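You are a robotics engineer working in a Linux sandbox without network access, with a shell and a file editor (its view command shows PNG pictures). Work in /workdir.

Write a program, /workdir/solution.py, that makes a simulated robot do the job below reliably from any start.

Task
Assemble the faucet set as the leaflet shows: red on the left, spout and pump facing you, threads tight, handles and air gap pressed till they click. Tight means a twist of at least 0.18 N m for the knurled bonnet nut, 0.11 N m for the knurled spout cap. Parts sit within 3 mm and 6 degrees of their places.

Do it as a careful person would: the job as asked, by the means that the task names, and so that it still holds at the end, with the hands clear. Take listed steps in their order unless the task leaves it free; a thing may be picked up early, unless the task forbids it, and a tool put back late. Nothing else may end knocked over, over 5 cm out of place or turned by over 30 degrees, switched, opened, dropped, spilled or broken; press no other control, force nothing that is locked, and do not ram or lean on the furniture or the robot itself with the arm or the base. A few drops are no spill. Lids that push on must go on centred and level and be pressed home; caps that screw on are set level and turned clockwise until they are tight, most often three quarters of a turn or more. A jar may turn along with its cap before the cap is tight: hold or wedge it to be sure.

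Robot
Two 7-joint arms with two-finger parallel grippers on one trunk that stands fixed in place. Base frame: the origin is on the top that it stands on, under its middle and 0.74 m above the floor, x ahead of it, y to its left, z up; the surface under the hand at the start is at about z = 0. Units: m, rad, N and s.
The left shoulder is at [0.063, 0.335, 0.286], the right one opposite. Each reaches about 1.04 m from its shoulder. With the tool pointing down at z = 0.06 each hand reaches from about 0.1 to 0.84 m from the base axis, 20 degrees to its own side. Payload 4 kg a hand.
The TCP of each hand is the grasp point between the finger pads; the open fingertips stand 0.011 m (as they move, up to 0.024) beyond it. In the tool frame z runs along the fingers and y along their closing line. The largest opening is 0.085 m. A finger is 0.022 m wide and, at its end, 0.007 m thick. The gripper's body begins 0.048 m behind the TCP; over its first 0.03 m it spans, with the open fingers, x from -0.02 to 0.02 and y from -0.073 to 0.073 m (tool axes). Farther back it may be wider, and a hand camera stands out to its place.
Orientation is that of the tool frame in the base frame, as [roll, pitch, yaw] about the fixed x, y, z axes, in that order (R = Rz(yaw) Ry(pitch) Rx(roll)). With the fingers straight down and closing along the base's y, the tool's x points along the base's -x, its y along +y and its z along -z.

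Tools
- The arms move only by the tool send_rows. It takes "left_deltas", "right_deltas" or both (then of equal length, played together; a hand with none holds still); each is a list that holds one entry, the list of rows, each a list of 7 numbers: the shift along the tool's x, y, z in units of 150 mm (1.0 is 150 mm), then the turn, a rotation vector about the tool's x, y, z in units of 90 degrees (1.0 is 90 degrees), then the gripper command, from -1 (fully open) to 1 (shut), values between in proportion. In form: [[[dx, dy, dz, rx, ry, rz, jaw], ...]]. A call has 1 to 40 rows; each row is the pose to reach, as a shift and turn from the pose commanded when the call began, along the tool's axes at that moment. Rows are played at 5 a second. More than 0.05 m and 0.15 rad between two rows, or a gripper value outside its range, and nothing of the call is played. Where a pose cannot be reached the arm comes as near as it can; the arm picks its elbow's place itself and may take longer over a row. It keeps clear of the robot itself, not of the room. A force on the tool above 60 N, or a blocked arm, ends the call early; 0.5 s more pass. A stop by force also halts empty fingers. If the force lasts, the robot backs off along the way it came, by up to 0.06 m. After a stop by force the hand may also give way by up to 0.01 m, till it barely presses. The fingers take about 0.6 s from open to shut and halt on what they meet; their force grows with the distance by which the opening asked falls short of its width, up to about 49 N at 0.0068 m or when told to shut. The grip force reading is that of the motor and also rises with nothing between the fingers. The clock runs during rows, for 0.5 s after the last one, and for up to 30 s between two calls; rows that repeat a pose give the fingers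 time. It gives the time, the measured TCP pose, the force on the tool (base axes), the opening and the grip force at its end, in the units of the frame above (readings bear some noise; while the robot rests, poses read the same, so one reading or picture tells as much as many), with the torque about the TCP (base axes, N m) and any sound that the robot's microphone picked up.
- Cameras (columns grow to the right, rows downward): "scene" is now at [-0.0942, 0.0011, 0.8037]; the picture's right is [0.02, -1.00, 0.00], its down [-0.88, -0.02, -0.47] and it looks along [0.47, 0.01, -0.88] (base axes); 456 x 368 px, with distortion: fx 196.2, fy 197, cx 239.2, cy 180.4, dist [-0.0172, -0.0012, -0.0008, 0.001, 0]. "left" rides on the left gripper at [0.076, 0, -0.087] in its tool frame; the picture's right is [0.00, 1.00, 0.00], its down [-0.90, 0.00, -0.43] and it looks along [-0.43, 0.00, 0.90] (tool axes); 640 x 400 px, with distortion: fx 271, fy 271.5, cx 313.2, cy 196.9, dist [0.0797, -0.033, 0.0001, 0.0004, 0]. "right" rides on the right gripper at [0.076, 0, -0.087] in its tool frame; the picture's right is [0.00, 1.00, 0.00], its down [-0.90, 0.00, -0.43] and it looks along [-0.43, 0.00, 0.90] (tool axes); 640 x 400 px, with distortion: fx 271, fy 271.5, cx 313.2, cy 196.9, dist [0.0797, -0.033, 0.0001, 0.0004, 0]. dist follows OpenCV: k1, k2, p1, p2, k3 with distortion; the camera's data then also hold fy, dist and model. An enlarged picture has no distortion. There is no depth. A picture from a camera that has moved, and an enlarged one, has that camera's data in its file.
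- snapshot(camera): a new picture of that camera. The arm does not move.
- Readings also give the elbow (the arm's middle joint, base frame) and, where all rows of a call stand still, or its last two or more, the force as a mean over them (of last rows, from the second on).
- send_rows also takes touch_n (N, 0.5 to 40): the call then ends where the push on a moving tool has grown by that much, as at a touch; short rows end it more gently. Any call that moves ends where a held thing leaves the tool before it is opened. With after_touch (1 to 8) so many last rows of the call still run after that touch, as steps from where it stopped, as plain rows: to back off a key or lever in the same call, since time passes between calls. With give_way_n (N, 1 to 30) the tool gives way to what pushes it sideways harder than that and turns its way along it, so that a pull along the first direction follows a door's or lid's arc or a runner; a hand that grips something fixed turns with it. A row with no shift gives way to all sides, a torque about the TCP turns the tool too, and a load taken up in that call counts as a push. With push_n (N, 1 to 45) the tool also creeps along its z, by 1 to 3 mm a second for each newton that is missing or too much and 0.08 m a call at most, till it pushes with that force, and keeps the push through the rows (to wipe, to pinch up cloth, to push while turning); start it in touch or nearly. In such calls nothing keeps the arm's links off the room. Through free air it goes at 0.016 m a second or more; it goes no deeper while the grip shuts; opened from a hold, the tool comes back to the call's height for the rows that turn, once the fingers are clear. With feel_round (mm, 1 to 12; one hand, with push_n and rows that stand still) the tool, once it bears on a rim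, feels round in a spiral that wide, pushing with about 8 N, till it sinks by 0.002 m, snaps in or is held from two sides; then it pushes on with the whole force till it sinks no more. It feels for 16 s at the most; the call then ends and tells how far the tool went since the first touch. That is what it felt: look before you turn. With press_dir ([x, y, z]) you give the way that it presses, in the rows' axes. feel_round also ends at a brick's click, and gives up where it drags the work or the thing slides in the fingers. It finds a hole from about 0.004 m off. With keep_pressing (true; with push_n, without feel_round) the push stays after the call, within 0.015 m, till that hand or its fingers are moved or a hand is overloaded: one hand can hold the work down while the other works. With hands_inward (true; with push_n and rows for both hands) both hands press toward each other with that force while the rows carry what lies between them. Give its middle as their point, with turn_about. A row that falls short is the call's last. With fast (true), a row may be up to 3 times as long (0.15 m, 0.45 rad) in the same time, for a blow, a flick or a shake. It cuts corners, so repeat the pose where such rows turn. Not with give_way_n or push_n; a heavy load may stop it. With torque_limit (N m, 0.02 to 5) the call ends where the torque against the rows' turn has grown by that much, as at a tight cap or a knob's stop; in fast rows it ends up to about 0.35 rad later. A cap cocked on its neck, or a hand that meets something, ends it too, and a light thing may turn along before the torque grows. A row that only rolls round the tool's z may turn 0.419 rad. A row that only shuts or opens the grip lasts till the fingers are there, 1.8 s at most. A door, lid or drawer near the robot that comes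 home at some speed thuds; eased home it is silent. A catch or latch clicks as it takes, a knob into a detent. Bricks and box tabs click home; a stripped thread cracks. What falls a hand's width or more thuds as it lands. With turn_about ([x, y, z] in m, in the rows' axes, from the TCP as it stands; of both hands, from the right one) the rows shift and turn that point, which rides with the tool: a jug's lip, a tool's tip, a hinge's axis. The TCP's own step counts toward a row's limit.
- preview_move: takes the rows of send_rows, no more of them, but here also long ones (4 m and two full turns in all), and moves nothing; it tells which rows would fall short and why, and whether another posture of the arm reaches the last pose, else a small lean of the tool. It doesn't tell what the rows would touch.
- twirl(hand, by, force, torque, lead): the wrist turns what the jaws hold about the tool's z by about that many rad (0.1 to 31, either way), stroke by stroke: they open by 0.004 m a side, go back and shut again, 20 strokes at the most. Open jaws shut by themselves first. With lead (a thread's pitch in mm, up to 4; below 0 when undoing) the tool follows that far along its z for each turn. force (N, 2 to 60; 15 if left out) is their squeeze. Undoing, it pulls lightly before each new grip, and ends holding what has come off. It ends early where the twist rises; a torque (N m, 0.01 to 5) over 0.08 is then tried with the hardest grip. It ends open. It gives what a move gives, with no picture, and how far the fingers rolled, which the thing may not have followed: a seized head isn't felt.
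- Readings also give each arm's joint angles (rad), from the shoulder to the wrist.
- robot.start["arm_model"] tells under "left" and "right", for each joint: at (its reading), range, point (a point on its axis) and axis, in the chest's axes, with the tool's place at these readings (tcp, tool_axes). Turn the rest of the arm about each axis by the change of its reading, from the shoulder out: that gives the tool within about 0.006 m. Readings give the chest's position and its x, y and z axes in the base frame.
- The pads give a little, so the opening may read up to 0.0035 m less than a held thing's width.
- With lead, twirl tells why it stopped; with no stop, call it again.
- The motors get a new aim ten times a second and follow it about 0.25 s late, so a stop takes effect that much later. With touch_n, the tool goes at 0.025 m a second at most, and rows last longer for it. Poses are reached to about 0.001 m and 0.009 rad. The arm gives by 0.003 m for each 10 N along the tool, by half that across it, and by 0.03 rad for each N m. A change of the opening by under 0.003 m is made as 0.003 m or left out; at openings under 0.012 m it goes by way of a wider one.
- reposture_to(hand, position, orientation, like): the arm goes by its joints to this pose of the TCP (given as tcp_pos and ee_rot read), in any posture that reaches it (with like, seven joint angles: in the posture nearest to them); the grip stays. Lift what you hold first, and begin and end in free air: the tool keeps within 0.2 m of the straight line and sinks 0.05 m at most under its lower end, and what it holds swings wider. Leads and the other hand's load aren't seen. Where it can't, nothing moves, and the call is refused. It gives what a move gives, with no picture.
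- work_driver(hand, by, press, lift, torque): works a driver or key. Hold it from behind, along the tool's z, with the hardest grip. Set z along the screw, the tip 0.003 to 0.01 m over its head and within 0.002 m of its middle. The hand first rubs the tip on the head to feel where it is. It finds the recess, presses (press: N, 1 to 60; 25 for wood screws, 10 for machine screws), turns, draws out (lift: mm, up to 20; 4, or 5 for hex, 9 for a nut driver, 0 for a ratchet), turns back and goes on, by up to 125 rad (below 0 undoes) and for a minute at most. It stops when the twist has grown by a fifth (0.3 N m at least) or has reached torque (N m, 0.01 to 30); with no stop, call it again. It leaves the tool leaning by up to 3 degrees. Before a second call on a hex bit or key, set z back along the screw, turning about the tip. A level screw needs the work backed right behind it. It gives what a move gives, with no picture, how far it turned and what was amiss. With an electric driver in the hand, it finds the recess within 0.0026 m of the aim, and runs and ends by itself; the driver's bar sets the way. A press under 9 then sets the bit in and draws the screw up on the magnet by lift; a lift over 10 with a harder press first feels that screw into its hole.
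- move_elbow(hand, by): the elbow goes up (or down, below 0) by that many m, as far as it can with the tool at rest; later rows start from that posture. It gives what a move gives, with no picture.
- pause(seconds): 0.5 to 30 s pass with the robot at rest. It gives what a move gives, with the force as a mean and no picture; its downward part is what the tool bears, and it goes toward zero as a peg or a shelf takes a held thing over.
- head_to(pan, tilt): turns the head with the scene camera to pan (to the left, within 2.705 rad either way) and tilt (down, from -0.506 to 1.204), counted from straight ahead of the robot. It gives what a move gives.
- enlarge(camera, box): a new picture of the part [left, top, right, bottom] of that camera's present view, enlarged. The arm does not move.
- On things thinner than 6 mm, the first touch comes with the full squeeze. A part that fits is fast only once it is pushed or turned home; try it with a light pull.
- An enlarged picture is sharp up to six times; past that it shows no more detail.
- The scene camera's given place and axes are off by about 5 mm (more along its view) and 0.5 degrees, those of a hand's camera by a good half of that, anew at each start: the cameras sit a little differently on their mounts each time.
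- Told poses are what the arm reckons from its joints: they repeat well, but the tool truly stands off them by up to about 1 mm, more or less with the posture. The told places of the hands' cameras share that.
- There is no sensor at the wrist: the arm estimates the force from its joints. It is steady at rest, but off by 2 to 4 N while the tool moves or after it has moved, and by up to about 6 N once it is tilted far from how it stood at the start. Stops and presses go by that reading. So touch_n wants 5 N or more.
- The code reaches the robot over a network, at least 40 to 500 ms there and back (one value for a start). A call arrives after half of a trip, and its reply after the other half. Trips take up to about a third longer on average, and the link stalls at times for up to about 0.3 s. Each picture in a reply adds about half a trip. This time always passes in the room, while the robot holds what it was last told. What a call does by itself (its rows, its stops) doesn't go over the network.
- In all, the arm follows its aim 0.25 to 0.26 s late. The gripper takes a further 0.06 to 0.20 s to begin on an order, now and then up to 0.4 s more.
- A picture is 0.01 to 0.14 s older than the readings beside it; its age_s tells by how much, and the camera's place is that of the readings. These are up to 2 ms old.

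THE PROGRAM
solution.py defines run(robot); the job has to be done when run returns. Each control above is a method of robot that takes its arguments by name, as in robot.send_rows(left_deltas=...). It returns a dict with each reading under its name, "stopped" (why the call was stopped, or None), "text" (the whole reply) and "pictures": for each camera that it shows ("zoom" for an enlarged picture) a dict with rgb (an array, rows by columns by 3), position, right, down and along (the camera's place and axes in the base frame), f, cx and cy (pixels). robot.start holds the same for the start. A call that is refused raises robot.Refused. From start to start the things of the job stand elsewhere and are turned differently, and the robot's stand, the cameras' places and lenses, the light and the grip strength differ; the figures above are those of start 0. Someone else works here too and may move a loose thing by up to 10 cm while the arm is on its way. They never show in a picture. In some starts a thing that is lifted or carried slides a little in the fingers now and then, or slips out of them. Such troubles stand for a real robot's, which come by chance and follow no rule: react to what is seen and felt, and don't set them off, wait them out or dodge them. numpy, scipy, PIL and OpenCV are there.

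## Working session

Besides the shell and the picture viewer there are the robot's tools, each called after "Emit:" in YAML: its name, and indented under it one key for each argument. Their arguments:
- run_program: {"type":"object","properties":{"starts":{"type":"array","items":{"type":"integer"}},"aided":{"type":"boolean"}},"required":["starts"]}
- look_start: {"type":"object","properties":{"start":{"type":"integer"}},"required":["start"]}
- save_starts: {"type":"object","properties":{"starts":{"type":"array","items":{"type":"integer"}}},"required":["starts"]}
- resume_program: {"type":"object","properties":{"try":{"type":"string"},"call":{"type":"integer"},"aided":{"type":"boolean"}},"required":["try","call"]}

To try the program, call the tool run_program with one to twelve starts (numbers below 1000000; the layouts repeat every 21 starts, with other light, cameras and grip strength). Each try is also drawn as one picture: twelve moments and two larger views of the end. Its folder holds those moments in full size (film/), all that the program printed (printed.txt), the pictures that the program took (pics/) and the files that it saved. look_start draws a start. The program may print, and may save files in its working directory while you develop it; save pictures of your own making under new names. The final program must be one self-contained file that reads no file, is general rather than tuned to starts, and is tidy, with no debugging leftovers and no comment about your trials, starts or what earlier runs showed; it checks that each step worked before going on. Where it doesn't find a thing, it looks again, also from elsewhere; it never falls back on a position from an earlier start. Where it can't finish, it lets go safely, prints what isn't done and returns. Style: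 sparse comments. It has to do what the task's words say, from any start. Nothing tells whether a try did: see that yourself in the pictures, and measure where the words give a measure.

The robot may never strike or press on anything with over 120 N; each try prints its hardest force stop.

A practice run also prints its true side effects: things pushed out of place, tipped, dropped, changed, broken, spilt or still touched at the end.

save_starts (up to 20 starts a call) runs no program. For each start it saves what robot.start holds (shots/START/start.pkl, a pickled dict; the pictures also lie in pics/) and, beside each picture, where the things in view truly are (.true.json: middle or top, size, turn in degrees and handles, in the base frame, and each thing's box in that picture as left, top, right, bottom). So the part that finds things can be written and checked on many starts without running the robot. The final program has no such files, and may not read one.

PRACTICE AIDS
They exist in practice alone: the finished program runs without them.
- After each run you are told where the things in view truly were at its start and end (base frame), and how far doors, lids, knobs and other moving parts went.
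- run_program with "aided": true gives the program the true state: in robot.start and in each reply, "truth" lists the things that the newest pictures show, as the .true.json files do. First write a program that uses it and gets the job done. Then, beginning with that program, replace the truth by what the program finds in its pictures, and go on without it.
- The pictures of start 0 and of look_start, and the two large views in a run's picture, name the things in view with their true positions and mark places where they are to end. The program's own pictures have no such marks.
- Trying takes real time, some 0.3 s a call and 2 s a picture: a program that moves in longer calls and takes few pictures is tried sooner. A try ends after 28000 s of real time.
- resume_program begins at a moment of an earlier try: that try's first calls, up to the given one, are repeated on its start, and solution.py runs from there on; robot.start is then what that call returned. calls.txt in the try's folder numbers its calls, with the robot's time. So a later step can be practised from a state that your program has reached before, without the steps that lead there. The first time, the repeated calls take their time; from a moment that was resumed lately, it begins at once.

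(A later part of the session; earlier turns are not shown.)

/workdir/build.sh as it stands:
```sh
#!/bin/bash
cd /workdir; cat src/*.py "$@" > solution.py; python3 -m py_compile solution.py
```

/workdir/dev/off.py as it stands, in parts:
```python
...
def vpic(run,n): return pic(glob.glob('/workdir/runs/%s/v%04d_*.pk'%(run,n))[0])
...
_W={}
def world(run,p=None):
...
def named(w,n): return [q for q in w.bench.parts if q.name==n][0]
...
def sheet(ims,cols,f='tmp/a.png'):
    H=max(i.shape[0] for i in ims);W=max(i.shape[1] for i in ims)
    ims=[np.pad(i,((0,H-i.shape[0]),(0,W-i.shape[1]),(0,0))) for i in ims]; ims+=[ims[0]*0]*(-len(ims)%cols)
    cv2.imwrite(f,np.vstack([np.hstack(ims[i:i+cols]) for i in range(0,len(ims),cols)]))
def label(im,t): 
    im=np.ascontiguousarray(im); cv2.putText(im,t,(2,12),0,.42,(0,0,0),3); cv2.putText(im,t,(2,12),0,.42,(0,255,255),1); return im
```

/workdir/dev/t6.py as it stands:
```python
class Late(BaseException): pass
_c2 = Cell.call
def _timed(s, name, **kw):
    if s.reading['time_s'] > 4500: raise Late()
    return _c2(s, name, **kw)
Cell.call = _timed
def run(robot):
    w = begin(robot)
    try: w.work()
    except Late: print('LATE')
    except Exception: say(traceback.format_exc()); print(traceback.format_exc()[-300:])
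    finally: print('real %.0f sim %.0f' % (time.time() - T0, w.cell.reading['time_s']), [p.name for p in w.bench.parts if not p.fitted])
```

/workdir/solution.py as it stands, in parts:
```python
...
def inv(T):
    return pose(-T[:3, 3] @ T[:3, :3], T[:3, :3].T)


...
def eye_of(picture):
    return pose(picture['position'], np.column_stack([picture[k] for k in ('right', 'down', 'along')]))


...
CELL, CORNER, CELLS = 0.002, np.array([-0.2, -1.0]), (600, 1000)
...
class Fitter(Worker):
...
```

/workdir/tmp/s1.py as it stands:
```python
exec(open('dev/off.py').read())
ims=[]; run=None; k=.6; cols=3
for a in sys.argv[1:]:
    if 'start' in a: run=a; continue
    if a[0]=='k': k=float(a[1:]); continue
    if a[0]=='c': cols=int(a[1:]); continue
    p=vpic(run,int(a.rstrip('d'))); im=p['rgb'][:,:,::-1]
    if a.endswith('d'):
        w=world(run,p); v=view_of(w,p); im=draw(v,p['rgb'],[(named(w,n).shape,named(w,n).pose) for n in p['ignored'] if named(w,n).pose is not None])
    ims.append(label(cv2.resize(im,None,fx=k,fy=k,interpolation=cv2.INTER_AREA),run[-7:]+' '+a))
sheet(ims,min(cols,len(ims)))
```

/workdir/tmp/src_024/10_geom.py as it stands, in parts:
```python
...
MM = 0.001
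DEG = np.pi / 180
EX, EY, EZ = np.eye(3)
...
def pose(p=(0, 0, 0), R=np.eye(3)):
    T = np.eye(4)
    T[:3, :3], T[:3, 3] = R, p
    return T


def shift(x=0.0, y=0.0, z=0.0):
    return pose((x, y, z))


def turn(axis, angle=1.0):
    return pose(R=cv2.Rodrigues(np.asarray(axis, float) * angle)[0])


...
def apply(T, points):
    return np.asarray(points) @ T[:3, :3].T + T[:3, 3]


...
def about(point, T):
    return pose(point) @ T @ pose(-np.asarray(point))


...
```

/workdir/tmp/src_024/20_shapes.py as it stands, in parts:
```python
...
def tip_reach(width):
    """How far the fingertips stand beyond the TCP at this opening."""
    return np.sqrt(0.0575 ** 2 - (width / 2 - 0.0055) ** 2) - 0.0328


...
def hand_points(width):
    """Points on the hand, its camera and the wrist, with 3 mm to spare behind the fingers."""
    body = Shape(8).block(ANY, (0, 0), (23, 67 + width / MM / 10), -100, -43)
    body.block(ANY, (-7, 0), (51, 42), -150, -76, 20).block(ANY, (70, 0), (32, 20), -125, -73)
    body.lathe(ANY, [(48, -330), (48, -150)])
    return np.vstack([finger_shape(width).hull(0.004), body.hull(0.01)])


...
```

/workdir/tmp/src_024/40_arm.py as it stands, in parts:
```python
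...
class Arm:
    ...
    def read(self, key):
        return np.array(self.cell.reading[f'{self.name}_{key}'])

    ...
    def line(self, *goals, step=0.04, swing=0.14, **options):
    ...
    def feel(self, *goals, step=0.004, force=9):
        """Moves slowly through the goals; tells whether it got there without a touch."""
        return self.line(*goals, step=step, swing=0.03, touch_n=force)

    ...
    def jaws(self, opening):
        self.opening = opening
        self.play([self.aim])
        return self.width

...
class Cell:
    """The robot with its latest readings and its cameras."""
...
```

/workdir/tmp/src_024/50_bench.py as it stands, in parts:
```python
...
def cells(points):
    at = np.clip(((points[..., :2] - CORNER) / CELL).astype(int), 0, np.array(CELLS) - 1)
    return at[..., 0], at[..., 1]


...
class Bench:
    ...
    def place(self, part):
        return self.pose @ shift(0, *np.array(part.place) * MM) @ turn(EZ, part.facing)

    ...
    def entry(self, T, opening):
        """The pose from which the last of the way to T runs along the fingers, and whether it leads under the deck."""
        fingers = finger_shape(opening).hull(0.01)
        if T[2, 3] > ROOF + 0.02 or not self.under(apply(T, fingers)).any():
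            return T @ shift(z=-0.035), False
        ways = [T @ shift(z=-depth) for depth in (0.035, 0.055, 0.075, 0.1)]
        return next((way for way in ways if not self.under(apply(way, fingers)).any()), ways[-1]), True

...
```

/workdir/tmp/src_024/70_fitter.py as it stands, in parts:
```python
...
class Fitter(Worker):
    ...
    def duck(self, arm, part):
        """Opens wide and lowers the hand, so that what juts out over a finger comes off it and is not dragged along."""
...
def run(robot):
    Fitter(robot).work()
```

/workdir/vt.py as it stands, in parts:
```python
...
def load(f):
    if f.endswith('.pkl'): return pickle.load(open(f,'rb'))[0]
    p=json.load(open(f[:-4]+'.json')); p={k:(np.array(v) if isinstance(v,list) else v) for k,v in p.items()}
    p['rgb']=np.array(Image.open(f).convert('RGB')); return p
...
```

```bash
cd /workdir && python3 tmp/s1.py k0.6 c3 024_start124 653 657 658 665 669 677 2>&1 | tail -3; ls runs/024_start124/ | grep -E "^v06[4-8].*jpg" | tr '\n' ' '; ls runs/024_start141/ | grep -E "^v04[4-6].*jpg" | tr '\n' ' '
```

```text
    p=vpic(run,int(a.rstrip('d'))); im=p['rgb'][:,:,::-1]
  File "<string>", line 9, in vpic
IndexError: list index out of range
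v0644_sight_load.jpg v0649_sight_load.jpg v0650_sight_place.jpg v0653_sight_load.jpg v0654_sight_place.jpg v0658_sight_load.jpg v0665_inspect.jpg v0669_inspect.jpg v0673_inspect.jpg v0677_inspect.jpg v0686_confirm.jpg v0440_sight_load.jpg v0455_inspect.jpg v0459_inspect.jpg v0464_revisits.jpg v0465_revisits.jpg 
```

```bash
cd /workdir && cat > tmp/s4.py <<'EOF'
import sys
exec(open('dev/off.py').read())
ims=[]
for a in sys.argv[2:]:
    if '_start' in a: run=a; continue
    p=vpic(run,int(a)); ims.append(label(cv2.resize(p['rgb'][:,:,::-1],(480,300),interpolation=cv2.INTER_AREA),run[4:]+' '+a))
sheet(ims,int(sys.argv[1]))
EOF
python3 tmp/s4.py 3 024_start124 653 658 665 024_start133 809 814 821 024_start141 440 455 459
```

```text
(no output)
```

View /workdir/tmp/a.png

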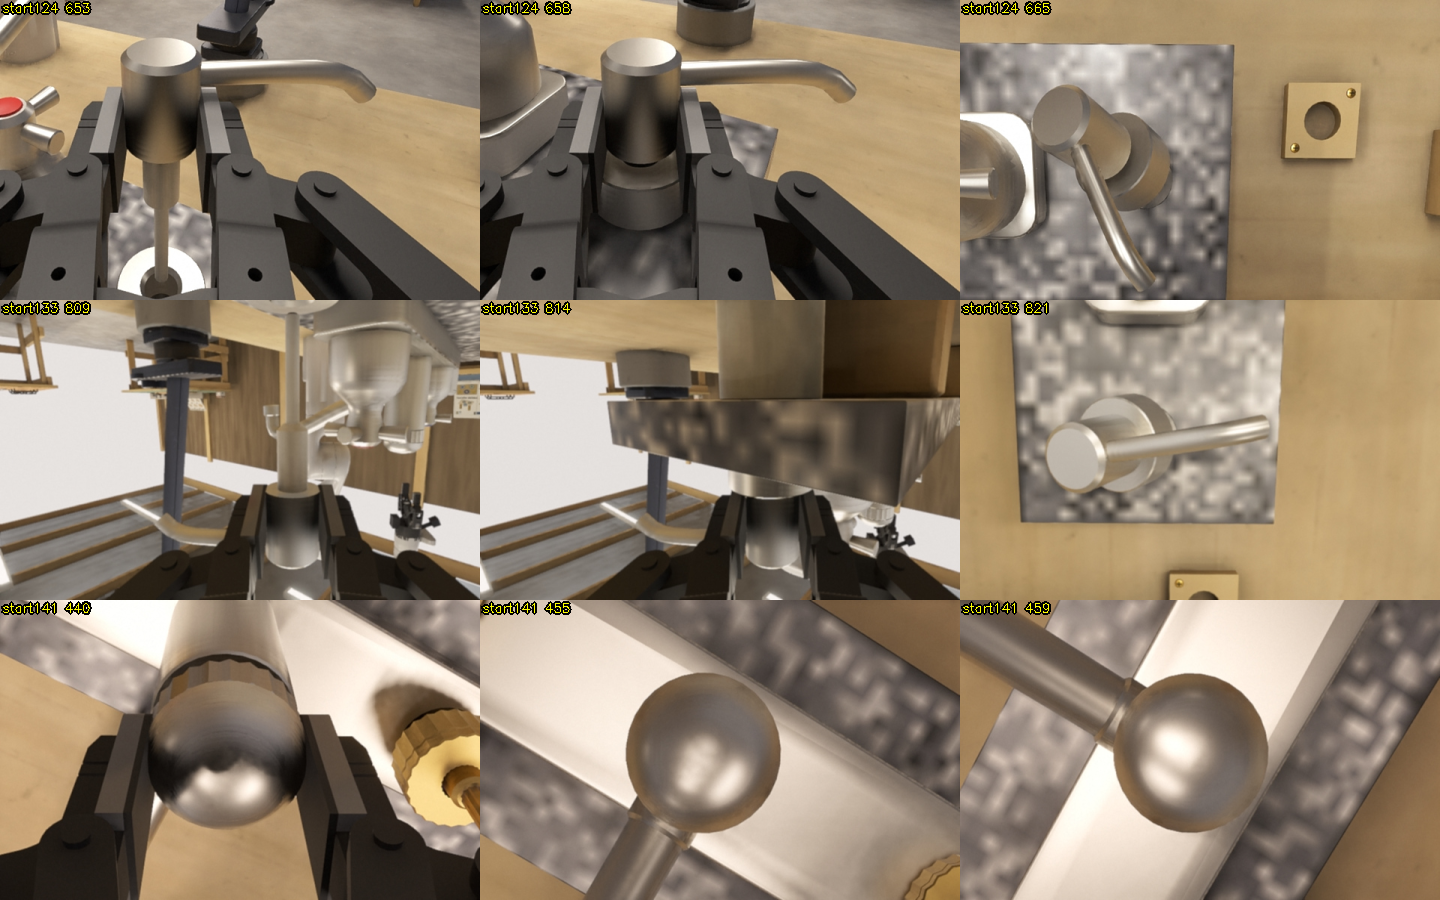

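```bash
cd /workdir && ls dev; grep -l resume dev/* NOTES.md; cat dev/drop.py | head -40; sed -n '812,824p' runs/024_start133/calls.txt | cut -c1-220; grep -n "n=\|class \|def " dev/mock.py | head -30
```

```text
common.py
drop.py
mock.py
off.py
rect.py
refine.py
t1.py
t2.py
t3.py
t4.py
t5.py
t6.py
t7.py
t8.py
trace.py
truth.py
# practice only: lets go of parts in mid-carry, to try the recovery
RNG = [None]; LEFT = {}; DROP = 0.75
_acall2 = Arm.call
def acall2(a, name, aim=None, **k):
    key = a.name + '_deltas'
    if RNG[0] is None: RNG[0] = np.random.default_rng(int(abs(a.cell.robot.start['left_tcp_pos'][0] * 1e4 + a.cell.robot.start['right_tcp_pos'][1] * 1e6)) + SALT)
    if a.load and name == 'send_rows' and set(k) == {key}:
        n = LEFT.setdefault(a.load.name, int(RNG[0].integers(3, 46)) if RNG[0].random() < DROP else 10 ** 6)
        rows = k[key][0]
        if n < len(rows):
            LEFT[a.load.name] = 10 ** 6; jaw = float(max(1 - 2 * (a.width + 0.014) / OPEN, -1))
            rows = (rows + rows[-1:] * 2)[:min(n + 3, 40)]; rows = rows[:n] + [r[:6] + [jaw] for r in rows[n:]]
            part, a.load = a.load, None
            _acall2(a, name, None, **{key: [rows]}); a.jaws(0); a.load = part
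            say('DROP', a.cell.n, part.name, 'from', apply(inv(W[0].bench.pose), (a.pose @ a.held)[:3, 3]) / MM)
            raise Lost('it slipped out of the fingers')
        LEFT[a.load.name] = n - len(rows)
    return _acall2(a, name, aim, **k)
Arm.call = acall2
W = [None]; _seek = Worker.seek
def landed(w, part):
    l = [t for t in w.cell.call('snapshot', camera='scene').get('truth') or [] if t['name'] == TN.get(part.name, part.name)]
    return [((np.array(t['centre']) - w.F) / MM, t['tilt']) for t in l]
class Skip(BaseException): pass
def seek(w, part, *a):
    try: _seek(w, part, *a)
    except Trouble: say('UNSEEN', w.cell.n, part.name, landed(w, part)); raise Skip()
Worker.seek = seek
def run(robot):
    w = W[0] = begin(robot); bad = []
    try:
        w.persist('start', w.clear_hands); w.persist('survey', w.survey)
        for part in w.bench.parts:
            try: w.persist(part.name, w.install, part)
            except (Trouble, Skip):
                bad.append(part.name); say('GAVEUP', w.cell.n, part.name, landed(w, part))
                with contextlib.suppress(Trouble, Skip): w.let_go()
                if part.pose is not None: part.fitted = True
                if len(bad) == 3: break
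        else: w.persist('last look', w.review)
812 1373.2 s send_rows
813 1374.8 s send_rows
814 1375.1 s preview_move
815 1381.1 s send_rows
816 1381.1 s enlarge
817 1383.3 s send_rows
818 1383.6 s preview_move
819 1386.3 s send_rows
820 1386.5 s enlarge
821 1388.6 s send_rows
822 1388.9 s preview_move
823 1393.3 s send_rows
824 1396.8 s reposture_to
7:class Mock:
8:    class Refused(Exception): pass
9:    def __init__(s, n, faults):
15:    def out(s, text='', stopped=None, **k): s.r['time_s'] += 1; return dict(s.r, text=text, stopped=stopped, **k)
16:    def put(s, a, T, q=None):
21:    def settle(s, p):
25:    def jaw(s, a, w):
33:    def send_rows(s, left_deltas=None, right_deltas=None, push_n=0, **k):
51:    def reposture_to(s, hand, position, orientation, like): s.put(s.A[hand], pose(position, Rotation.from_euler('xyz', orientation).as_matrix()), np.array(like)); return s.out()
52:    def twirl(s, hand, by, **k):
56:    def preview_move(s, **k): return dict(text='every row is in reach', stopped=None)
57:    def head_to(s, **k): return s.out()
58:    def pause(s, **k): return s.out()
59:    def snapshot(s, camera): return s.out(pictures={camera: s.start['pictures'][camera]})
60:    def enlarge(s, camera, box):
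63:        pic = dict(rgb=np.full((H, W, 3), (170, 140, 95), np.uint8), position=eye[:3, 3], right=eye[:3, 0], down=eye[:3, 1], along=eye[:3, 2], f=L['f'] * k, cx=(L['cx'] - box[0]) * k, cy=(L['cy'] - box[1]) * k)
```

```bash
cd /workdir && cat > tmp/d1.py <<'EOF'
import sys
exec(open('dev/off.py').read())
for run,n in (('024_start124',658),('024_start133',814)):
    p=vpic(run,n); w=world(run,p); T=p['tool']; print(run,'tool',T[:3,3]/MM,'x',T[:3,0],'y',T[:3,1],'z',T[:3,2],'deck',p['deck'][:3,3]/MM)
    part=named(w,'soap pump'); print(' held',p['held'][:3,3]/MM, p['held'][:3,0],p['held'][:3,2])
    relief=w.bench.relief(part); hand=hand_points(.052); ahead=T@shift(z=tip_reach(p['width'])-tip_reach(.052))
    for X in (ahead,w.bench.entry(ahead,.052)[0]):
        P=apply(X,hand); d=relief.layers[1][cells(P)]-P[:,2]; i=d.argmax(); print('  room',-d.max()/MM,'at tool pt',hand[i]/MM,P[i]/MM)
    q=vpic(run,n+7); print(' next look tool',q['tool'][:3,3]/MM,q['tool'][:3,2],q['cam'])
EOF
python3 tmp/d1.py
```

```text
024_start124 tool [379.4  86.2 113.8] x [-0. -0.  1.] y [-0.45  0.89  0.  ] z [-0.89 -0.45 -0.  ] deck [365.3  -99.98   0.  ]
 held [-82.13   0.18  16.31] [-0.    1.    0.05] [1. 0. 0.]
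  room 6.813380361235868 at tool pt [-23. -19. -43.] [423.39  87.1   90.81]
  room 18.7628123429798 at tool pt [-11.   -33.    20.92] [403.84  61.57 102.76]
 next look tool [415.6  84.  242.4] [-0.23  0.   -0.97] left
024_start133 tool [325.4 140.6 118.5] x [ 0.15  0.18 -0.97] y [ 0.79 -0.61  0.01] z [-0.59 -0.77 -0.24] deck [315.07 -50.58   0.  ]
 held [82.21 -1.94 37.96] [-0.04 -0.99  0.12] [-0.97  0.01 -0.25]
  room 17.685171862281802 at tool pt [ 11.   -33.    20.92] [286.63 144.02 101.69]
  room 26.093202949947617 at tool pt [ 11.   -33.    20.92] [307.24 171.02 110.09]
 next look tool [309.1 187.1 241.6] [ 0.   -0.23 -0.97] left
```

```bash
cd /workdir && cat > dev/r1.py <<'EOF'
class Stub:
    def __init__(s, robot): s.robot, s.reading, s.clicked = robot, dict(robot.start), False
    call = Cell.call
def bare_arm(robot, name):
    a = Arm.__new__(Arm); a.cell, a.name, a.load = Stub(robot), name, None; a.aim = a.pose; a.opening = 0; return a
def tell(a, what):
    r = a.cell.call('snapshot', camera='scene')
    print(what, np.round(a.pose[:3, 3] / MM, 1), 'w%.0f' % (a.width / MM), *['| %s yaw %s tilt %s z %s' % (t['name'][-6:], t['yaw'], t['tilt'], t['foot_top_z']) for t in r['truth'] if t['name'].startswith('soap')])
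def run(robot):
    a = bare_arm(robot, 'left'); tell(a, 'start')
    a.opening = 0.052; ahead = a.aim @ shift(z=tip_reach(a.width) - tip_reach(a.opening))
    a.line(ahead, ahead); tell(a, 'opened')
    low = 0.0008 if abs(a.pose[2, 2]) < 0.1 else 0.0117
    a.feel(shift(z=-low) @ ahead, step=0.003, force=7); tell(a, 'lowered')
    a.line(a.aim @ shift(z=-0.035), step=0.012); tell(a, 'drawn')
    for i in range(3): a.line(shift(z=0.03) @ a.aim, step=0.03); tell(a, 'lifted')
EOF
./build.sh dev/r1.py
```

```text
(no output)
```

Emit:
resume_program:
  try: "024_start124"
  call: 658
  aided: true

```text
start 124: the program ran to its end; ended at 1611 s after 13 calls; force stops 0; side effects: none; picture: runs/025_start124/film.png
truly, at the start (base frame, m): hot cartridge middle [0.244, 0.072, 0.032], turned -154.0 degrees; cold cartridge middle [0.464, -0.107, 0.032], turned -31.0 degrees; deck plate middle [0.147, -0.092, 0.01], turned 61.0 degrees; swivel spout middle [0.436, -0.485, 0.056], turned -90.0 degrees; soap pump collar middle [0.471, -0.039, 0.018], turned 139.0 degrees; soap pump middle [0.509, 0.355, 0.009], turned 173.0 degrees; knurled bonnet nut middle [0.562, 0.336, 0.009], turned 122.0 degrees; hot faucet handle middle [0.49, 0.148, 0.034], turned -120.0 degrees; cold faucet handle middle [0.426, -0.415, 0.034], turned -77.0 degrees; knurled spout cap middle [0.38, -0.668, 0.012], turned 49.0 degrees; air gap cap middle [0.284, 0.298, 0.009], turned -145.0 degrees; air gap cover middle [0.186, -0.332, 0.023], turned -17.0 degrees; leaflet middle [0.672, -0.131, 0.133], turned -82.0 degrees
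truly, at the end (base frame, m): cold cartridge middle [0.365, -0.201, 0.126], turned -106.0 degrees; deck plate middle [0.365, -0.101, 0.094], turned -89.0 degrees; swivel spout middle [0.283, -0.1, 0.151], turned -90.0 degrees; soap pump collar middle [0.364, 0.079, 0.084], turned -128.0 degrees; soap pump middle [0.365, 0.109, 0.082], turned 178.0 degrees; knurled bonnet nut middle [0.365, 0.0, 0.12], turned 153.0 degrees; hot faucet handle middle [0.365, 0.0, 0.139], turned 0.0 degrees; cold faucet handle middle [0.365, -0.201, 0.139], turned -90.0 degrees; knurled spout cap middle [0.365, -0.1, 0.181], turned -139.0 degrees; air gap cap middle [0.365, -0.278, 0.115], turned -40.0 degrees; air gap cover middle [0.365, -0.278, 0.111], turned 29.0 degrees; leaflet middle [0.672, -0.131, 0.133], turned -82.0 degrees; pocket screw box middle [0.5, 0.46, 0.038], turned 5.0 degrees
start [379.4  86.1 113.8] w25 | collar yaw -127.0 tilt 0 z [0.066, 0.102] | p pump yaw -154.0 tilt 1 z [0.032, 0.141]
opened [377.1  84.3 113.5] w52 | collar yaw -127.0 tilt 0 z [0.066, 0.102] | p pump yaw -153.0 tilt 0 z [0.027, 0.136]
lowered [377.1  84.3 113.4] w52 | collar yaw -127.0 tilt 0 z [0.066, 0.102] | p pump yaw -153.0 tilt 0 z [0.027, 0.136]
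drawn [407.5 100.9 112.9] w52 | collar yaw -128.0 tilt 0 z [0.066, 0.102] | p pump yaw 178.0 tilt 0 z [0.027, 0.136]
lifted [407.7 100.6 143.4] w52 | collar yaw -128.0 tilt 0 z [0.066, 0.102] | p pump yaw 178.0 tilt 0 z [0.027, 0.136]
lifted [407.5 100.7 173.2] w52 | collar yaw -128.0 tilt 0 z [0.066, 0.102] | p pump yaw 178.0 tilt 0 z [0.027, 0.136]
lifted [408.5 100.1 203. ] w52 | collar yaw -128.0 tilt 0 z [0.066, 0.102] | p pump yaw 178.0 tilt 0 z [0.027, 0.136]
```

```bash
cd /workdir; grep -nE "^(80[4-9]|81[0-6]) " runs/024_start133/calls.txt; tail -1 runs/024_start133/calls.txt; grep -cE "reposture_to.*nothing moved" runs/024_start133/log.txt; head -c 300 solution.py | head -2; tail -3 solution.py
```

```text
804:804 1358.8 s enlarge
805:805 1359.1 s enlarge
806:806 1365.8 s send_rows
807:807 1368.2 s send_rows
808:808 1369.0 s send_rows
809:809 1369.0 s enlarge
810:810 1370.7 s send_rows
811:811 1372.0 s send_rows
812:812 1373.2 s send_rows
813:813 1374.8 s send_rows
814:814 1375.1 s preview_move
815:815 1381.1 s send_rows
816:816 1381.1 s enlarge
1492 2651.1 s send_rows
11
"""Assembles the kitchen faucet set in the order of its leaflet."""
import contextlib
    a.feel(shift(z=-low) @ ahead, step=0.003, force=7); tell(a, 'lowered')
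    a.line(a.aim @ shift(z=-0.035), step=0.012); tell(a, 'drawn')
    for i in range(3): a.line(shift(z=0.03) @ a.aim, step=0.03); tell(a, 'lifted')
```

Emit:
resume_program:
  try: "024_start133"
  call: 809
  aided: true

```text
start 133: the program ran to its end; ended at 1376 s after 13 calls; force stops 0; side effects: none; picture: runs/026_start133/film.png
truly, at the start (base frame, m): hot cartridge middle [0.184, 0.05, 0.032], turned -1.0 degrees; cold cartridge middle [0.476, -0.285, 0.032], turned 126.0 degrees; deck plate middle [0.182, -0.111, 0.01], turned -93.0 degrees; swivel spout middle [0.386, -0.435, 0.056], turned -90.0 degrees; soap pump collar middle [0.075, 0.214, 0.018], turned -45.0 degrees; soap pump middle [0.462, 0.389, 0.009], turned 158.0 degrees; knurled bonnet nut middle [0.22, 0.441, 0.009], turned 45.0 degrees; hot faucet handle middle [0.375, 0.25, 0.034], turned -123.0 degrees; knurled bonnet nut middle [0.372, -0.499, 0.009], turned 48.0 degrees; cold faucet handle middle [0.461, -0.207, 0.034], turned 37.0 degrees; knurled spout cap middle [0.422, -0.367, 0.012], turned -134.0 degrees; air gap cap middle [0.087, 0.042, 0.009], turned -144.0 degrees; air gap cover middle [0.566, -0.445, 0.023], turned -123.0 degrees; leaflet middle [0.628, -0.018, 0.133], turned -88.0 degrees
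truly, at the end (base frame, m): cold cartridge middle [0.314, -0.15, 0.126], turned 96.0 degrees; deck plate middle [0.315, -0.051, 0.094], turned 90.0 degrees; swivel spout middle [0.233, -0.049, 0.151], turned -90.0 degrees; soap pump collar middle [0.314, 0.129, 0.084], turned 89.0 degrees; soap pump middle [0.285, 0.14, 0.082], turned -112.0 degrees; hot faucet handle middle [0.315, 0.05, 0.139], turned -90.0 degrees; cold faucet handle middle [0.314, -0.15, 0.139], turned -90.0 degrees; knurled spout cap middle [0.315, -0.05, 0.181], turned 19.0 degrees; air gap cover middle [0.315, -0.228, 0.111], turned -48.0 degrees; leaflet middle [0.628, -0.018, 0.133], turned -88.0 degrees; pocket screw box middle [0.45, 0.51, 0.038], turned 5.0 degrees
start [325.2 140.6 119.6] w25 | collar yaw 89.0 tilt 0 z [0.066, 0.102] | p pump yaw -119.0 tilt 1 z [0.029, 0.14]
opened [322.8 137.9 119. ] w52 | collar yaw 89.0 tilt 0 z [0.066, 0.102] | p pump yaw -112.0 tilt 0 z [0.027, 0.137]
lowered [322.9 137.9 107.2] w52 | collar yaw 89.0 tilt 0 z [0.066, 0.102] | p pump yaw -112.0 tilt 0 z [0.027, 0.136]
drawn [343.7 165.7 116.3] w52 | collar yaw 89.0 tilt 0 z [0.066, 0.102] | p pump yaw -112.0 tilt 0 z [0.027, 0.136]
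lifted [343.3 165.4 145.5] w52 | collar yaw 89.0 tilt 0 z [0.066, 0.102] | p pump yaw -112.0 tilt 0 z [0.027, 0.136]
lifted [343.3 165.2 176.1] w52 | collar yaw 89.0 tilt 0 z [0.066, 0.102] | p pump yaw -112.0 tilt 0 z [0.027, 0.136]
lifted [343.6 165.1 206.1] w52 | collar yaw 89.0 tilt 0 z [0.066, 0.102] | p pump yaw -112.0 tilt 0 z [0.027, 0.136]
```

```bash
cd /workdir && cat > dev/mkres.py <<'EOF'
"""mkres.py RUN N 'python body using w, arm, part' : solution.py = current src resumed from the state of look N"""
import sys, base64, zlib, subprocess
exec(open('/workdir/dev/off.py').read())
run, n, body = sys.argv[1], int(sys.argv[2]), sys.argv[3]
p = vpic(run, n); w = world(run, p); s = dict(_W['s'])
files = sorted(glob.glob('/workdir/runs/%s/v*.pk' % run)); mounts, wood, camera, clutter = {}, {}, {}, None
for f in files:
    if int(os.path.basename(f)[1:5]) > n: break
    q = pickle.load(open(f, 'rb')); c = q['cam']
    mounts[c], wood[c], camera[c] = inv(eye_of(q)) @ q['eye'], q['wood'], inv(q['tool']) @ eye_of(q)
    if q.get('clutter') is not None: clutter = q['clutter']
L = lambda x: {k: L(v) for k, v in x.items()} if isinstance(x, dict) else np.asarray(x).tolist() if isinstance(x, np.ndarray) else [L(v) for v in x] if isinstance(x, (list, tuple)) else x
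pics = {k: dict({a: b for a, b in v.items() if a != 'rgb'}, shape=v['rgb'].shape) for k, v in s['pictures'].items()}
state = L(dict(model=s['arm_model'], pics=pics, mounts=mounts, wood=wood, camera=camera, deck=p['deck'], parts=p['parts'], cam=p['cam'], load=p['load'], held=p['held'], shown=p['shown'], job=p['job'], clutter=clutter))
blob = base64.b64encode(zlib.compress(json.dumps(state, default=float).encode())).decode()
open('/workdir/tmp/res.py', 'w').write('''
import json, zlib, base64
def run(robot):
    S = json.loads(zlib.decompress(base64.b64decode(%r)))
    class R:
        Refused = robot.Refused
        start = dict(robot.start, arm_model=S['model'], pictures={k: dict(v, rgb=np.full(v['shape'], 128, np.uint8)) for k, v in S['pics'].items()})
        def __getattr__(s, k): return getattr(robot, k)
    w = Fitter(R()); w.job = S['job']; w.bench.pose = np.array(S['deck']); w.F = np.round(w.bench.pose[:3, 3] / 0.005) * 0.005
    for a in w.arms: a.camera = np.array(S['camera'][a.name]); w.cell.mounts[a.name] = np.array(S['mounts'][a.name]); w.cell.wood[a.name] = np.array(S['wood'][a.name])
    for q in w.bench.parts: T, q.fitted = S['parts'][q.name]; q.pose = None if T is None else np.array(T)
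    w.bench.bare, w.bench.cluttered = np.unpackbits(np.array(S['clutter'], np.uint8)).reshape(2, *CELLS) > 0
    arm = w.active = [a for a in w.arms if a.name == S['cam']][0]; named = {q.name: q for q in w.bench.parts}; part = named[S['job']]; part.handled = True
    arm.opening = arm.width
    if S['load']: arm.load, arm.held, arm.shown, arm.opening = named[S['load']], np.array(S['held']), None if S['shown'] is None else np.array(S['shown']), 0
    def watch(*names):
        inner = Cell.call
        def call(s, name, **kw):
            d = inner(s, name, **kw)
            if name not in ('preview_move', 'enlarge'): print(s.n, name, traceback.extract_stack()[-6].name, np.round(arm.pose[:3, 3] / MM), np.round(arm.pose[:3, 2], 2).tolist(), 'w%%.0f' %% (arm.width / MM), *['| %%s %%s %%s' %% (t['yaw'], t['tilt'], t['foot_top_z']) for t in d.get('truth') or [] if t['name'] in names])
            return d
        Cell.call = call
    try:
%s
    except Trouble as e: print('TROUBLE', e)
    except Exception: print(traceback.format_exc()[-600:])
''' % (blob, '\n'.join('        ' + l for l in body.split('\n'))))
subprocess.run('./build.sh dev/truth.py dev/trace.py tmp/res.py', shell=True, cwd='/workdir')
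EOF
python3 dev/mkres.py 024_start133 814 "watch('soap pump', 'soap pump collar')
w.duck(arm, part); part.pose = w.bench.seated(part); print(yaw_of(part.pose) / DEG); w.check(part, 0, arm)"
```

```text
(no output)
```

Emit:
resume_program:
  try: "024_start133"
  call: 809
  aided: true

```text
start 133: the program ran to its end; ended at 1382 s after 7 calls; force stops 0; side effects: none; picture: runs/027_start133/film.png
truly, at the start (base frame, m): hot cartridge middle [0.184, 0.05, 0.032], turned -1.0 degrees; cold cartridge middle [0.476, -0.285, 0.032], turned 126.0 degrees; deck plate middle [0.182, -0.111, 0.01], turned -93.0 degrees; swivel spout middle [0.386, -0.435, 0.056], turned -90.0 degrees; soap pump collar middle [0.075, 0.214, 0.018], turned -45.0 degrees; soap pump middle [0.462, 0.389, 0.009], turned 158.0 degrees; knurled bonnet nut middle [0.22, 0.441, 0.009], turned 45.0 degrees; hot faucet handle middle [0.375, 0.25, 0.034], turned -123.0 degrees; knurled bonnet nut middle [0.372, -0.499, 0.009], turned 48.0 degrees; cold faucet handle middle [0.461, -0.207, 0.034], turned 37.0 degrees; knurled spout cap middle [0.422, -0.367, 0.012], turned -134.0 degrees; air gap cap middle [0.087, 0.042, 0.009], turned -144.0 degrees; air gap cover middle [0.566, -0.445, 0.023], turned -123.0 degrees; leaflet middle [0.628, -0.018, 0.133], turned -88.0 degrees
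truly, at the end (base frame, m): deck plate middle [0.315, -0.051, 0.094], turned 90.0 degrees; swivel spout middle [0.233, -0.049, 0.151], turned -90.0 degrees; soap pump collar middle [0.314, 0.129, 0.084], turned 90.0 degrees; soap pump middle [0.285, 0.139, 0.082], turned -110.0 degrees; hot faucet handle middle [0.315, 0.05, 0.139], turned -90.0 degrees; cold faucet handle middle [0.314, -0.15, 0.139], turned -90.0 degrees; knurled spout cap middle [0.315, -0.05, 0.181], turned 19.0 degrees; air gap cover middle [0.315, -0.228, 0.111], turned -48.0 degrees; leaflet middle [0.628, -0.018, 0.133], turned -88.0 degrees; pocket screw box middle [0.45, 0.51, 0.038], turned 5.0 degrees
1 send_rows duck [323. 138. 119.] [-0.58, -0.78, -0.24] w52 | 90.0 0 [0.066, 0.102] | -110.0 0 [0.027, 0.136]
2 send_rows feel [323. 138. 106.] [-0.58, -0.78, -0.24] w52 | 90.0 0 [0.066, 0.102] | -110.0 0 [0.027, 0.136]
3 send_rows draw_back [344. 166. 116.] [-0.58, -0.78, -0.25] w52 | 90.0 0 [0.066, 0.102] | -110.0 0 [0.027, 0.136]
149.80877895026902
4 send_rows move [343. 165. 167.] [-0.58, -0.78, -0.25] w52 | 90.0 0 [0.066, 0.102] | -110.0 0 [0.027, 0.136]
6 send_rows move [307. 186. 242.] [-0.0, -0.23, -0.97] w85 | 90.0 0 [0.066, 0.102] | -110.0 0 [0.027, 0.136]
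```

```bash
cd /workdir && python3 dev/mkres.py 024_start133 814 "watch('soap pump', 'soap pump collar')
arm.load = None; arm.opening = 0.052; w.cell.call('pause', seconds=0.5); part.pose = w.bench.seated(part); w.check(part, 0, arm)"
```

```text
(no output)
```

Emit:
resume_program:
  try: "024_start133"
  call: 813
  aided: true

```text
start 133: the program ran to its end; ended at 1377 s after 1 calls; force stops 0; side effects: none; picture: runs/028_start133/film.png
truly, at the start (base frame, m): hot cartridge middle [0.184, 0.05, 0.032], turned -1.0 degrees; cold cartridge middle [0.476, -0.285, 0.032], turned 126.0 degrees; deck plate middle [0.182, -0.111, 0.01], turned -93.0 degrees; swivel spout middle [0.386, -0.435, 0.056], turned -90.0 degrees; soap pump collar middle [0.075, 0.214, 0.018], turned -45.0 degrees; soap pump middle [0.462, 0.389, 0.009], turned 158.0 degrees; knurled bonnet nut middle [0.22, 0.441, 0.009], turned 45.0 degrees; hot faucet handle middle [0.375, 0.25, 0.034], turned -123.0 degrees; knurled bonnet nut middle [0.372, -0.499, 0.009], turned 48.0 degrees; cold faucet handle middle [0.461, -0.207, 0.034], turned 37.0 degrees; knurled spout cap middle [0.422, -0.367, 0.012], turned -134.0 degrees; air gap cap middle [0.087, 0.042, 0.009], turned -144.0 degrees; air gap cover middle [0.566, -0.445, 0.023], turned -123.0 degrees; leaflet middle [0.628, -0.018, 0.133], turned -88.0 degrees
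truly, at the end (base frame, m): deck plate middle [0.315, -0.051, 0.094], turned 90.0 degrees; swivel spout middle [0.233, -0.049, 0.151], turned -90.0 degrees; soap pump collar middle [0.314, 0.129, 0.084], turned 88.0 degrees; soap pump middle [0.286, 0.14, 0.082], turned -113.0 degrees; hot faucet handle middle [0.315, 0.05, 0.139], turned -90.0 degrees; cold faucet handle middle [0.314, -0.15, 0.139], turned -90.0 degrees; knurled spout cap middle [0.315, -0.05, 0.181], turned 19.0 degrees; air gap cover middle [0.315, -0.228, 0.111], turned -48.0 degrees; leaflet middle [0.628, -0.018, 0.133], turned -88.0 degrees; pocket screw box middle [0.45, 0.51, 0.038], turned 5.0 degrees
bench.seated(part); w.check(part, 0, arm)
                                          ~~~~~~~~~~~^^^^^^^^^^^^^^^^^^^^^^
  File "solution.py", line 2297, in call
    if name not in ('preview_move', 'enlarge'): print(s.n, name, traceback.extract_stack()[-6].name, np.round(arm.pose[:3, 3] / MM), np.round(arm.pose[:3, 2], 2).tolist(), 'w%.0f' % (arm.width / MM), *['| %s %s %s' % (t['yaw'], t['tilt'], t['foot_top_z']) for t in d.get('truth') or [] if t['name'] in names])
                                                                 ~~~~~~~~~~~~~~~~~~~~~~~~~^^^^
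IndexError: list index out of range
```

```bash
cd /workdir && sed -i 's/traceback.extract_stack()\[-6\].name/traceback.extract_stack()[-6:][0].name/' dev/mkres.py && python3 dev/mkres.py 024_start133 814 "watch('soap pump', 'soap pump collar')
arm.load = None; arm.opening = 0.052; part.pose = w.bench.seated(part)
_play = Arm.play
def play(a, poses, **k):
    for T in poses[:16]: print('   ', np.round(T[:3, 3] / MM), np.round(T[:3, 2], 2).tolist(), np.round(T[:3, 0], 2).tolist(), '%.0f' % (w.bench.relief().sunk(apply(T, hand_points(OPEN)), 0.004) / MM))
    print(len(poses), np.round(a.joints, 2).tolist()); return _play(a, poses, **k)
Arm.play = play
w.check(part, 0, arm); print(np.round(arm.joints, 2).tolist())"
```

```text
(no output)
```

Emit:
resume_program:
  try: "024_start133"
  call: 813
  aided: true

```text
start 133: the program ran to its end; ended at 1387 s after 4 calls; force stops 0; side effects: none; picture: runs/029_start133/film.png
truly, at the start (base frame, m): hot cartridge middle [0.184, 0.05, 0.032], turned -1.0 degrees; cold cartridge middle [0.476, -0.285, 0.032], turned 126.0 degrees; deck plate middle [0.182, -0.111, 0.01], turned -93.0 degrees; swivel spout middle [0.386, -0.435, 0.056], turned -90.0 degrees; soap pump collar middle [0.075, 0.214, 0.018], turned -45.0 degrees; soap pump middle [0.462, 0.389, 0.009], turned 158.0 degrees; knurled bonnet nut middle [0.22, 0.441, 0.009], turned 45.0 degrees; hot faucet handle middle [0.375, 0.25, 0.034], turned -123.0 degrees; knurled bonnet nut middle [0.372, -0.499, 0.009], turned 48.0 degrees; cold faucet handle middle [0.461, -0.207, 0.034], turned 37.0 degrees; knurled spout cap middle [0.422, -0.367, 0.012], turned -134.0 degrees; air gap cap middle [0.087, 0.042, 0.009], turned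 -144.0 degrees; air gap cover middle [0.566, -0.445, 0.023], turned -123.0 degrees; leaflet middle [0.628, -0.018, 0.133], turned -88.0 degrees
truly, at the end (base frame, m): deck plate middle [0.315, -0.051, 0.094], turned 90.0 degrees; swivel spout middle [0.233, -0.049, 0.151], turned -90.0 degrees; soap pump collar middle [0.314, 0.129, 0.084], turned 88.0 degrees; soap pump middle [0.286, 0.14, 0.082], turned -113.0 degrees; hot faucet handle middle [0.315, 0.05, 0.139], turned -90.0 degrees; cold faucet handle middle [0.314, -0.15, 0.139], turned -90.0 degrees; knurled spout cap middle [0.315, -0.05, 0.181], turned 19.0 degrees; air gap cover middle [0.315, -0.228, 0.111], turned -48.0 degrees; leaflet middle [0.628, -0.018, 0.133], turned -88.0 degrees; pocket screw box middle [0.45, 0.51, 0.038], turned 5.0 degrees
    [344. 166. 170.] [-0.58, -0.78, -0.25] [0.16, 0.19, -0.97] -73
1 [-0.32, 0.96, -0.25, 1.77, -0.64, 1.52, -0.41]
1 send_rows line [343. 166. 169.] [-0.58, -0.78, -0.25] w52 | 88.0 0 [0.066, 0.102] | -113.0 0 [0.027, 0.136]
    [344. 166. 170.] [-0.58, -0.78, -0.25] [0.16, 0.19, -0.97] -73
    [341. 166. 169.] [-0.59, -0.76, -0.29] [0.26, 0.17, -0.95] -76
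    [337. 165. 172.] [-0.59, -0.73, -0.34] [0.36, 0.14, -0.92] -82
    [334. 165. 174.] [-0.59, -0.71, -0.39] [0.46, 0.1, -0.88] -87
    [331. 164. 177.] [-0.59, -0.69, -0.43] [0.54, 0.06, -0.84] -93
    [328. 165. 179.] [-0.58, -0.66, -0.48] [0.62, 0.02, -0.78] -93
    [325. 165. 181.] [-0.57, -0.64, -0.52] [0.69, -0.03, -0.72] -65
    [322. 165. 184.] [-0.56, -0.61, -0.56] [0.75, -0.09, -0.65] -62
    [320. 166. 186.] [-0.55, -0.58, -0.6] [0.8, -0.15, -0.58] -62
    [318. 167. 188.] [-0.53, -0.56, -0.64] [0.84, -0.22, -0.5] -64
    [316. 168. 191.] [-0.51, -0.53, -0.68] [0.86, -0.28, -0.43] -68
    [314. 169. 193.] [-0.49, -0.5, -0.71] [0.87, -0.35, -0.35] -71
    [312. 170. 196.] [-0.46, -0.48, -0.75] [0.87, -0.42, -0.27] -74
    [311. 171. 199.] [-0.43, -0.45, -0.78] [0.85, -0.49, -0.19] -77
    [310. 173. 202.] [-0.4, -0.43, -0.81] [0.82, -0.56, -0.12] -85
    [309. 174. 205.] [-0.37, -0.4, -0.84] [0.78, -0.62, -0.05] -87
26 [-0.32, 0.97, -0.25, 1.77, -0.64, 1.52, -0.41]
3 send_rows line [307. 187. 241.] [-0.0, -0.23, -0.97] w85 | 88.0 0 [0.066, 0.102] | -113.0 0 [0.027, 0.136]
[-0.53, -0.0, -0.79, 2.12, -0.27, 0.98, 1.46]
```

```bash
cd /workdir && python3 dev/mkres.py 024_start133 814 "watch('soap pump', 'soap pump collar')
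w.cell.call('pause', seconds=0.5); print(np.round(arm.joints, 2).tolist(), arm.pose)"; python3 - <<'EOF'
exec(open('/workdir/dev/off.py').read())
for n in (821,825):
    p=vpic('024_start133',n); print(n,p['tool'][:3,3],p['tool'][:3,0],p['joints'][0],[(t['name'],t['centre'],t['yaw'],t['tilt']) for t in p['truth'] if 'soap' in t['name']])
for n in (665,669):
    p=vpic('024_start124',n); print(n,p['tool'][:3,3],p['tool'][:3,0],p['joints'][0],[(t['name'],t['centre'],t['yaw'],t['tilt']) for t in p['truth'] if 'soap' in t['name']])
EOF
```

```text
821 [0.31 0.19 0.24] [ 0.   -0.97  0.23] [-0.55 -0.01 -0.81  2.12 -0.27  0.98  1.46] [('soap pump collar', [0.32, 0.13, 0.095], 94.0, 28), ('soap pump', [0.293, 0.126, 0.106], -79.0, 25)]
825 [0.36 0.16 0.24] [-0.84 -0.49  0.22] [-0.35  0.4  -0.96  1.79  0.13  1.21  1.97] [('soap pump collar', [0.32, 0.13, 0.095], 94.0, 28), ('soap pump', [0.293, 0.126, 0.106], -79.0, 25)]
665 [0.42 0.08 0.24] [-0.97 -0.01  0.23] [ 0.1   0.6  -0.72  1.42  0.23  1.43  2.32] [('soap pump collar', [0.36, 0.072, 0.095], -113.0, 35), ('soap pump', [0.382, 0.082, 0.114], 123.0, 31)]
669 [0.39 0.13 0.24] [-0.48 -0.85  0.23] [-0.05  0.32 -0.54  1.77 -0.07  1.11  1.66] [('soap pump collar', [0.36, 0.072, 0.095], -113.0, 35), ('soap pump', [0.382, 0.082, 0.114], 123.0, 31)]
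```

Emit:
resume_program:
  try: "024_start133"
  call: 815
  aided: true

```text
start 133: the program ran to its end; ended at 1384 s after 1 calls; force stops 0; side effects: none; picture: runs/030_start133/film.png
truly, at the start (base frame, m): hot cartridge middle [0.184, 0.05, 0.032], turned -1.0 degrees; cold cartridge middle [0.476, -0.285, 0.032], turned 126.0 degrees; deck plate middle [0.182, -0.111, 0.01], turned -93.0 degrees; swivel spout middle [0.386, -0.435, 0.056], turned -90.0 degrees; soap pump collar middle [0.075, 0.214, 0.018], turned -45.0 degrees; soap pump middle [0.462, 0.389, 0.009], turned 158.0 degrees; knurled bonnet nut middle [0.22, 0.441, 0.009], turned 45.0 degrees; hot faucet handle middle [0.375, 0.25, 0.034], turned -123.0 degrees; knurled bonnet nut middle [0.372, -0.499, 0.009], turned 48.0 degrees; cold faucet handle middle [0.461, -0.207, 0.034], turned 37.0 degrees; knurled spout cap middle [0.422, -0.367, 0.012], turned -134.0 degrees; air gap cap middle [0.087, 0.042, 0.009], turned -144.0 degrees; air gap cover middle [0.566, -0.445, 0.023], turned -123.0 degrees; leaflet middle [0.628, -0.018, 0.133], turned -88.0 degrees
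truly, at the end (base frame, m): deck plate middle [0.315, -0.051, 0.094], turned 90.0 degrees; swivel spout middle [0.233, -0.049, 0.151], turned -90.0 degrees; soap pump collar middle [0.314, 0.129, 0.084], turned 88.0 degrees; soap pump middle [0.286, 0.14, 0.082], turned -113.0 degrees; hot faucet handle middle [0.315, 0.05, 0.139], turned -90.0 degrees; cold faucet handle middle [0.314, -0.15, 0.139], turned -90.0 degrees; knurled spout cap middle [0.315, -0.05, 0.181], turned 19.0 degrees; air gap cover middle [0.315, -0.228, 0.111], turned -48.0 degrees; leaflet middle [0.628, -0.018, 0.133], turned -88.0 degrees; pocket screw box middle [0.45, 0.51, 0.038], turned 5.0 degrees
1 pause _run_module_as_main [309. 188. 244.] [0.01, -0.23, -0.97] w85 | 88.0 0 [0.066, 0.102] | -113.0 0 [0.027, 0.136]
[-0.53, -0.02, -0.78, 2.12, -0.28, 0.99, 1.47] [[ 0.  -1.   0.   0.3]
 [-1.  -0.  -0.2  0.2]
 [ 0.2 -0.  -1.   0.2]
 [ 0.   0.   0.   1. ]]
```

```bash
cd /workdir && cat > tmp/body1.txt <<'EOF'
def st():
    d = w.cell.reading
    return ' '.join('%s/%s/%.0f' % (t['yaw'], t['tilt'], t['foot_top_z'][0] / MM) for t in d.get('truth') or [] if t['name'] == 'soap pump')
tool = arm.pose; rng = np.random.default_rng(1)
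for i in range(12):
    out = []; inner = Cell.call
    def call(s, name, **kw): d = inner(s, name, **kw); out.append(st()); return d
    Cell.call = call; arm.load = part; w.duck(arm, part); back = arm.aim
    arm.line(shift(z=0.055) @ back, step=0.03); Cell.call = inner; print(i, ' > '.join(out))
    t = [t for t in w.cell.reading['truth'] if t['name'] == 'soap pump'][0]
    if t['tilt'] > 5: break
    if i == 0: yaw0 = YAW
    tool = about(w.bench.place(part)[:3, 3], turn(EZ, (t['yaw'] - yaw0) * DEG)) @ tool; yaw0 = t['yaw']
    low = shift(z=-0.006) @ tool
    arm.line(shift(z=0.055) @ low @ shift(z=-0.035)); arm.line(low @ shift(z=-0.035), low, step=0.01)
    arm.line(shift(z=0.0005) @ tool); arm.jaws(0)
    arm.line(about(w.bench.place(part)[:3, 3], turn(EZ, (YAW - yaw0) * DEG)) @ shift(z=0.003) @ tool, swing=0.05); tool = shift(z=-0.003) @ arm.aim; yaw0 = YAW
    arm.feel(pose(rng.normal(0, 0.0005, 3) * [1, 1, 0]) @ shift(z=-0.004) @ tool, step=0.0015, force=6); arm.line(shift(z=0.001) @ arm.aim)
EOF
python3 dev/mkres.py 024_start133 814 "YAW = -119
$(cat tmp/body1.txt)"
```

```text
(no output)
```

Emit:
resume_program:
  try: "024_start133"
  call: 809
  aided: true

```text
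start 133: the program ran to its end; ended at 1548 s after 132 calls; force stops 0; side effects: fc pump is still touched; picture: runs/031_start133/film.png
truly, at the start (base frame, m): hot cartridge middle [0.184, 0.05, 0.032], turned -1.0 degrees; cold cartridge middle [0.476, -0.285, 0.032], turned 126.0 degrees; deck plate middle [0.182, -0.111, 0.01], turned -93.0 degrees; swivel spout middle [0.386, -0.435, 0.056], turned -90.0 degrees; soap pump collar middle [0.075, 0.214, 0.018], turned -45.0 degrees; soap pump middle [0.462, 0.389, 0.009], turned 158.0 degrees; knurled bonnet nut middle [0.22, 0.441, 0.009], turned 45.0 degrees; hot faucet handle middle [0.375, 0.25, 0.034], turned -123.0 degrees; knurled bonnet nut middle [0.372, -0.499, 0.009], turned 48.0 degrees; cold faucet handle middle [0.461, -0.207, 0.034], turned 37.0 degrees; knurled spout cap middle [0.422, -0.367, 0.012], turned -134.0 degrees; air gap cap middle [0.087, 0.042, 0.009], turned -144.0 degrees; air gap cover middle [0.566, -0.445, 0.023], turned -123.0 degrees; leaflet middle [0.628, -0.018, 0.133], turned -88.0 degrees
truly, at the end (base frame, m): deck plate middle [0.315, -0.051, 0.094], turned 90.0 degrees; swivel spout middle [0.233, -0.049, 0.151], turned -90.0 degrees; soap pump collar middle [0.316, 0.127, 0.084], turned 92.0 degrees; soap pump middle [0.287, 0.136, 0.082], turned -107.0 degrees; hot faucet handle middle [0.315, 0.05, 0.139], turned -90.0 degrees; cold faucet handle middle [0.314, -0.15, 0.139], turned -90.0 degrees; knurled spout cap middle [0.315, -0.05, 0.181], turned 19.0 degrees; air gap cover middle [0.315, -0.228, 0.111], turned -48.0 degrees; leaflet middle [0.628, -0.018, 0.133], turned -88.0 degrees; pocket screw box middle [0.45,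 0.51, 0.038], turned 5.0 degrees
0 -112.0/0/27 > -112.0/0/27 > -112.0/0/27 > -112.0/0/27
1 -109.0/0/27 > -109.0/0/27 > -109.0/0/27 > -109.0/0/27
2 -112.0/0/27 > -112.0/0/27 > -112.0/0/27 > -112.0/0/27
3 -104.0/0/27 > -104.0/0/27 > -104.0/0/27 > -104.0/0/27
4 -103.0/0/27 > -103.0/0/27 > -103.0/0/27 > -103.0/0/27
5 -105.0/0/27 > -105.0/0/27 > -105.0/0/27 > -105.0/0/27
6 -104.0/0/27 > -104.0/0/27 > -104.0/0/27 > -104.0/0/27
7 -106.0/0/27 > -106.0/0/27 > -106.0/0/27 > -106.0/0/27
8 -106.0/0/27 > -106.0/0/27 > -106.0/0/27 > -106.0/0/27
9 -104.0/0/27 > -104.0/0/27 > -104.0/0/27 > -104.0/0/27
10 -103.0/0/27 > -103.0/0/27 > -103.0/0/27 > -103.0/0/27
11 -105.0/0/27 > -105.0/0/27 > -105.0/0/27 > -105.0/0/27
```

```bash
cd /workdir && python3 dev/mkres.py 024_start124 658 "watch('soap pump', 'soap pump collar')
w.cell.call('pause', seconds=0.5)"
```

```text
(no output)
```

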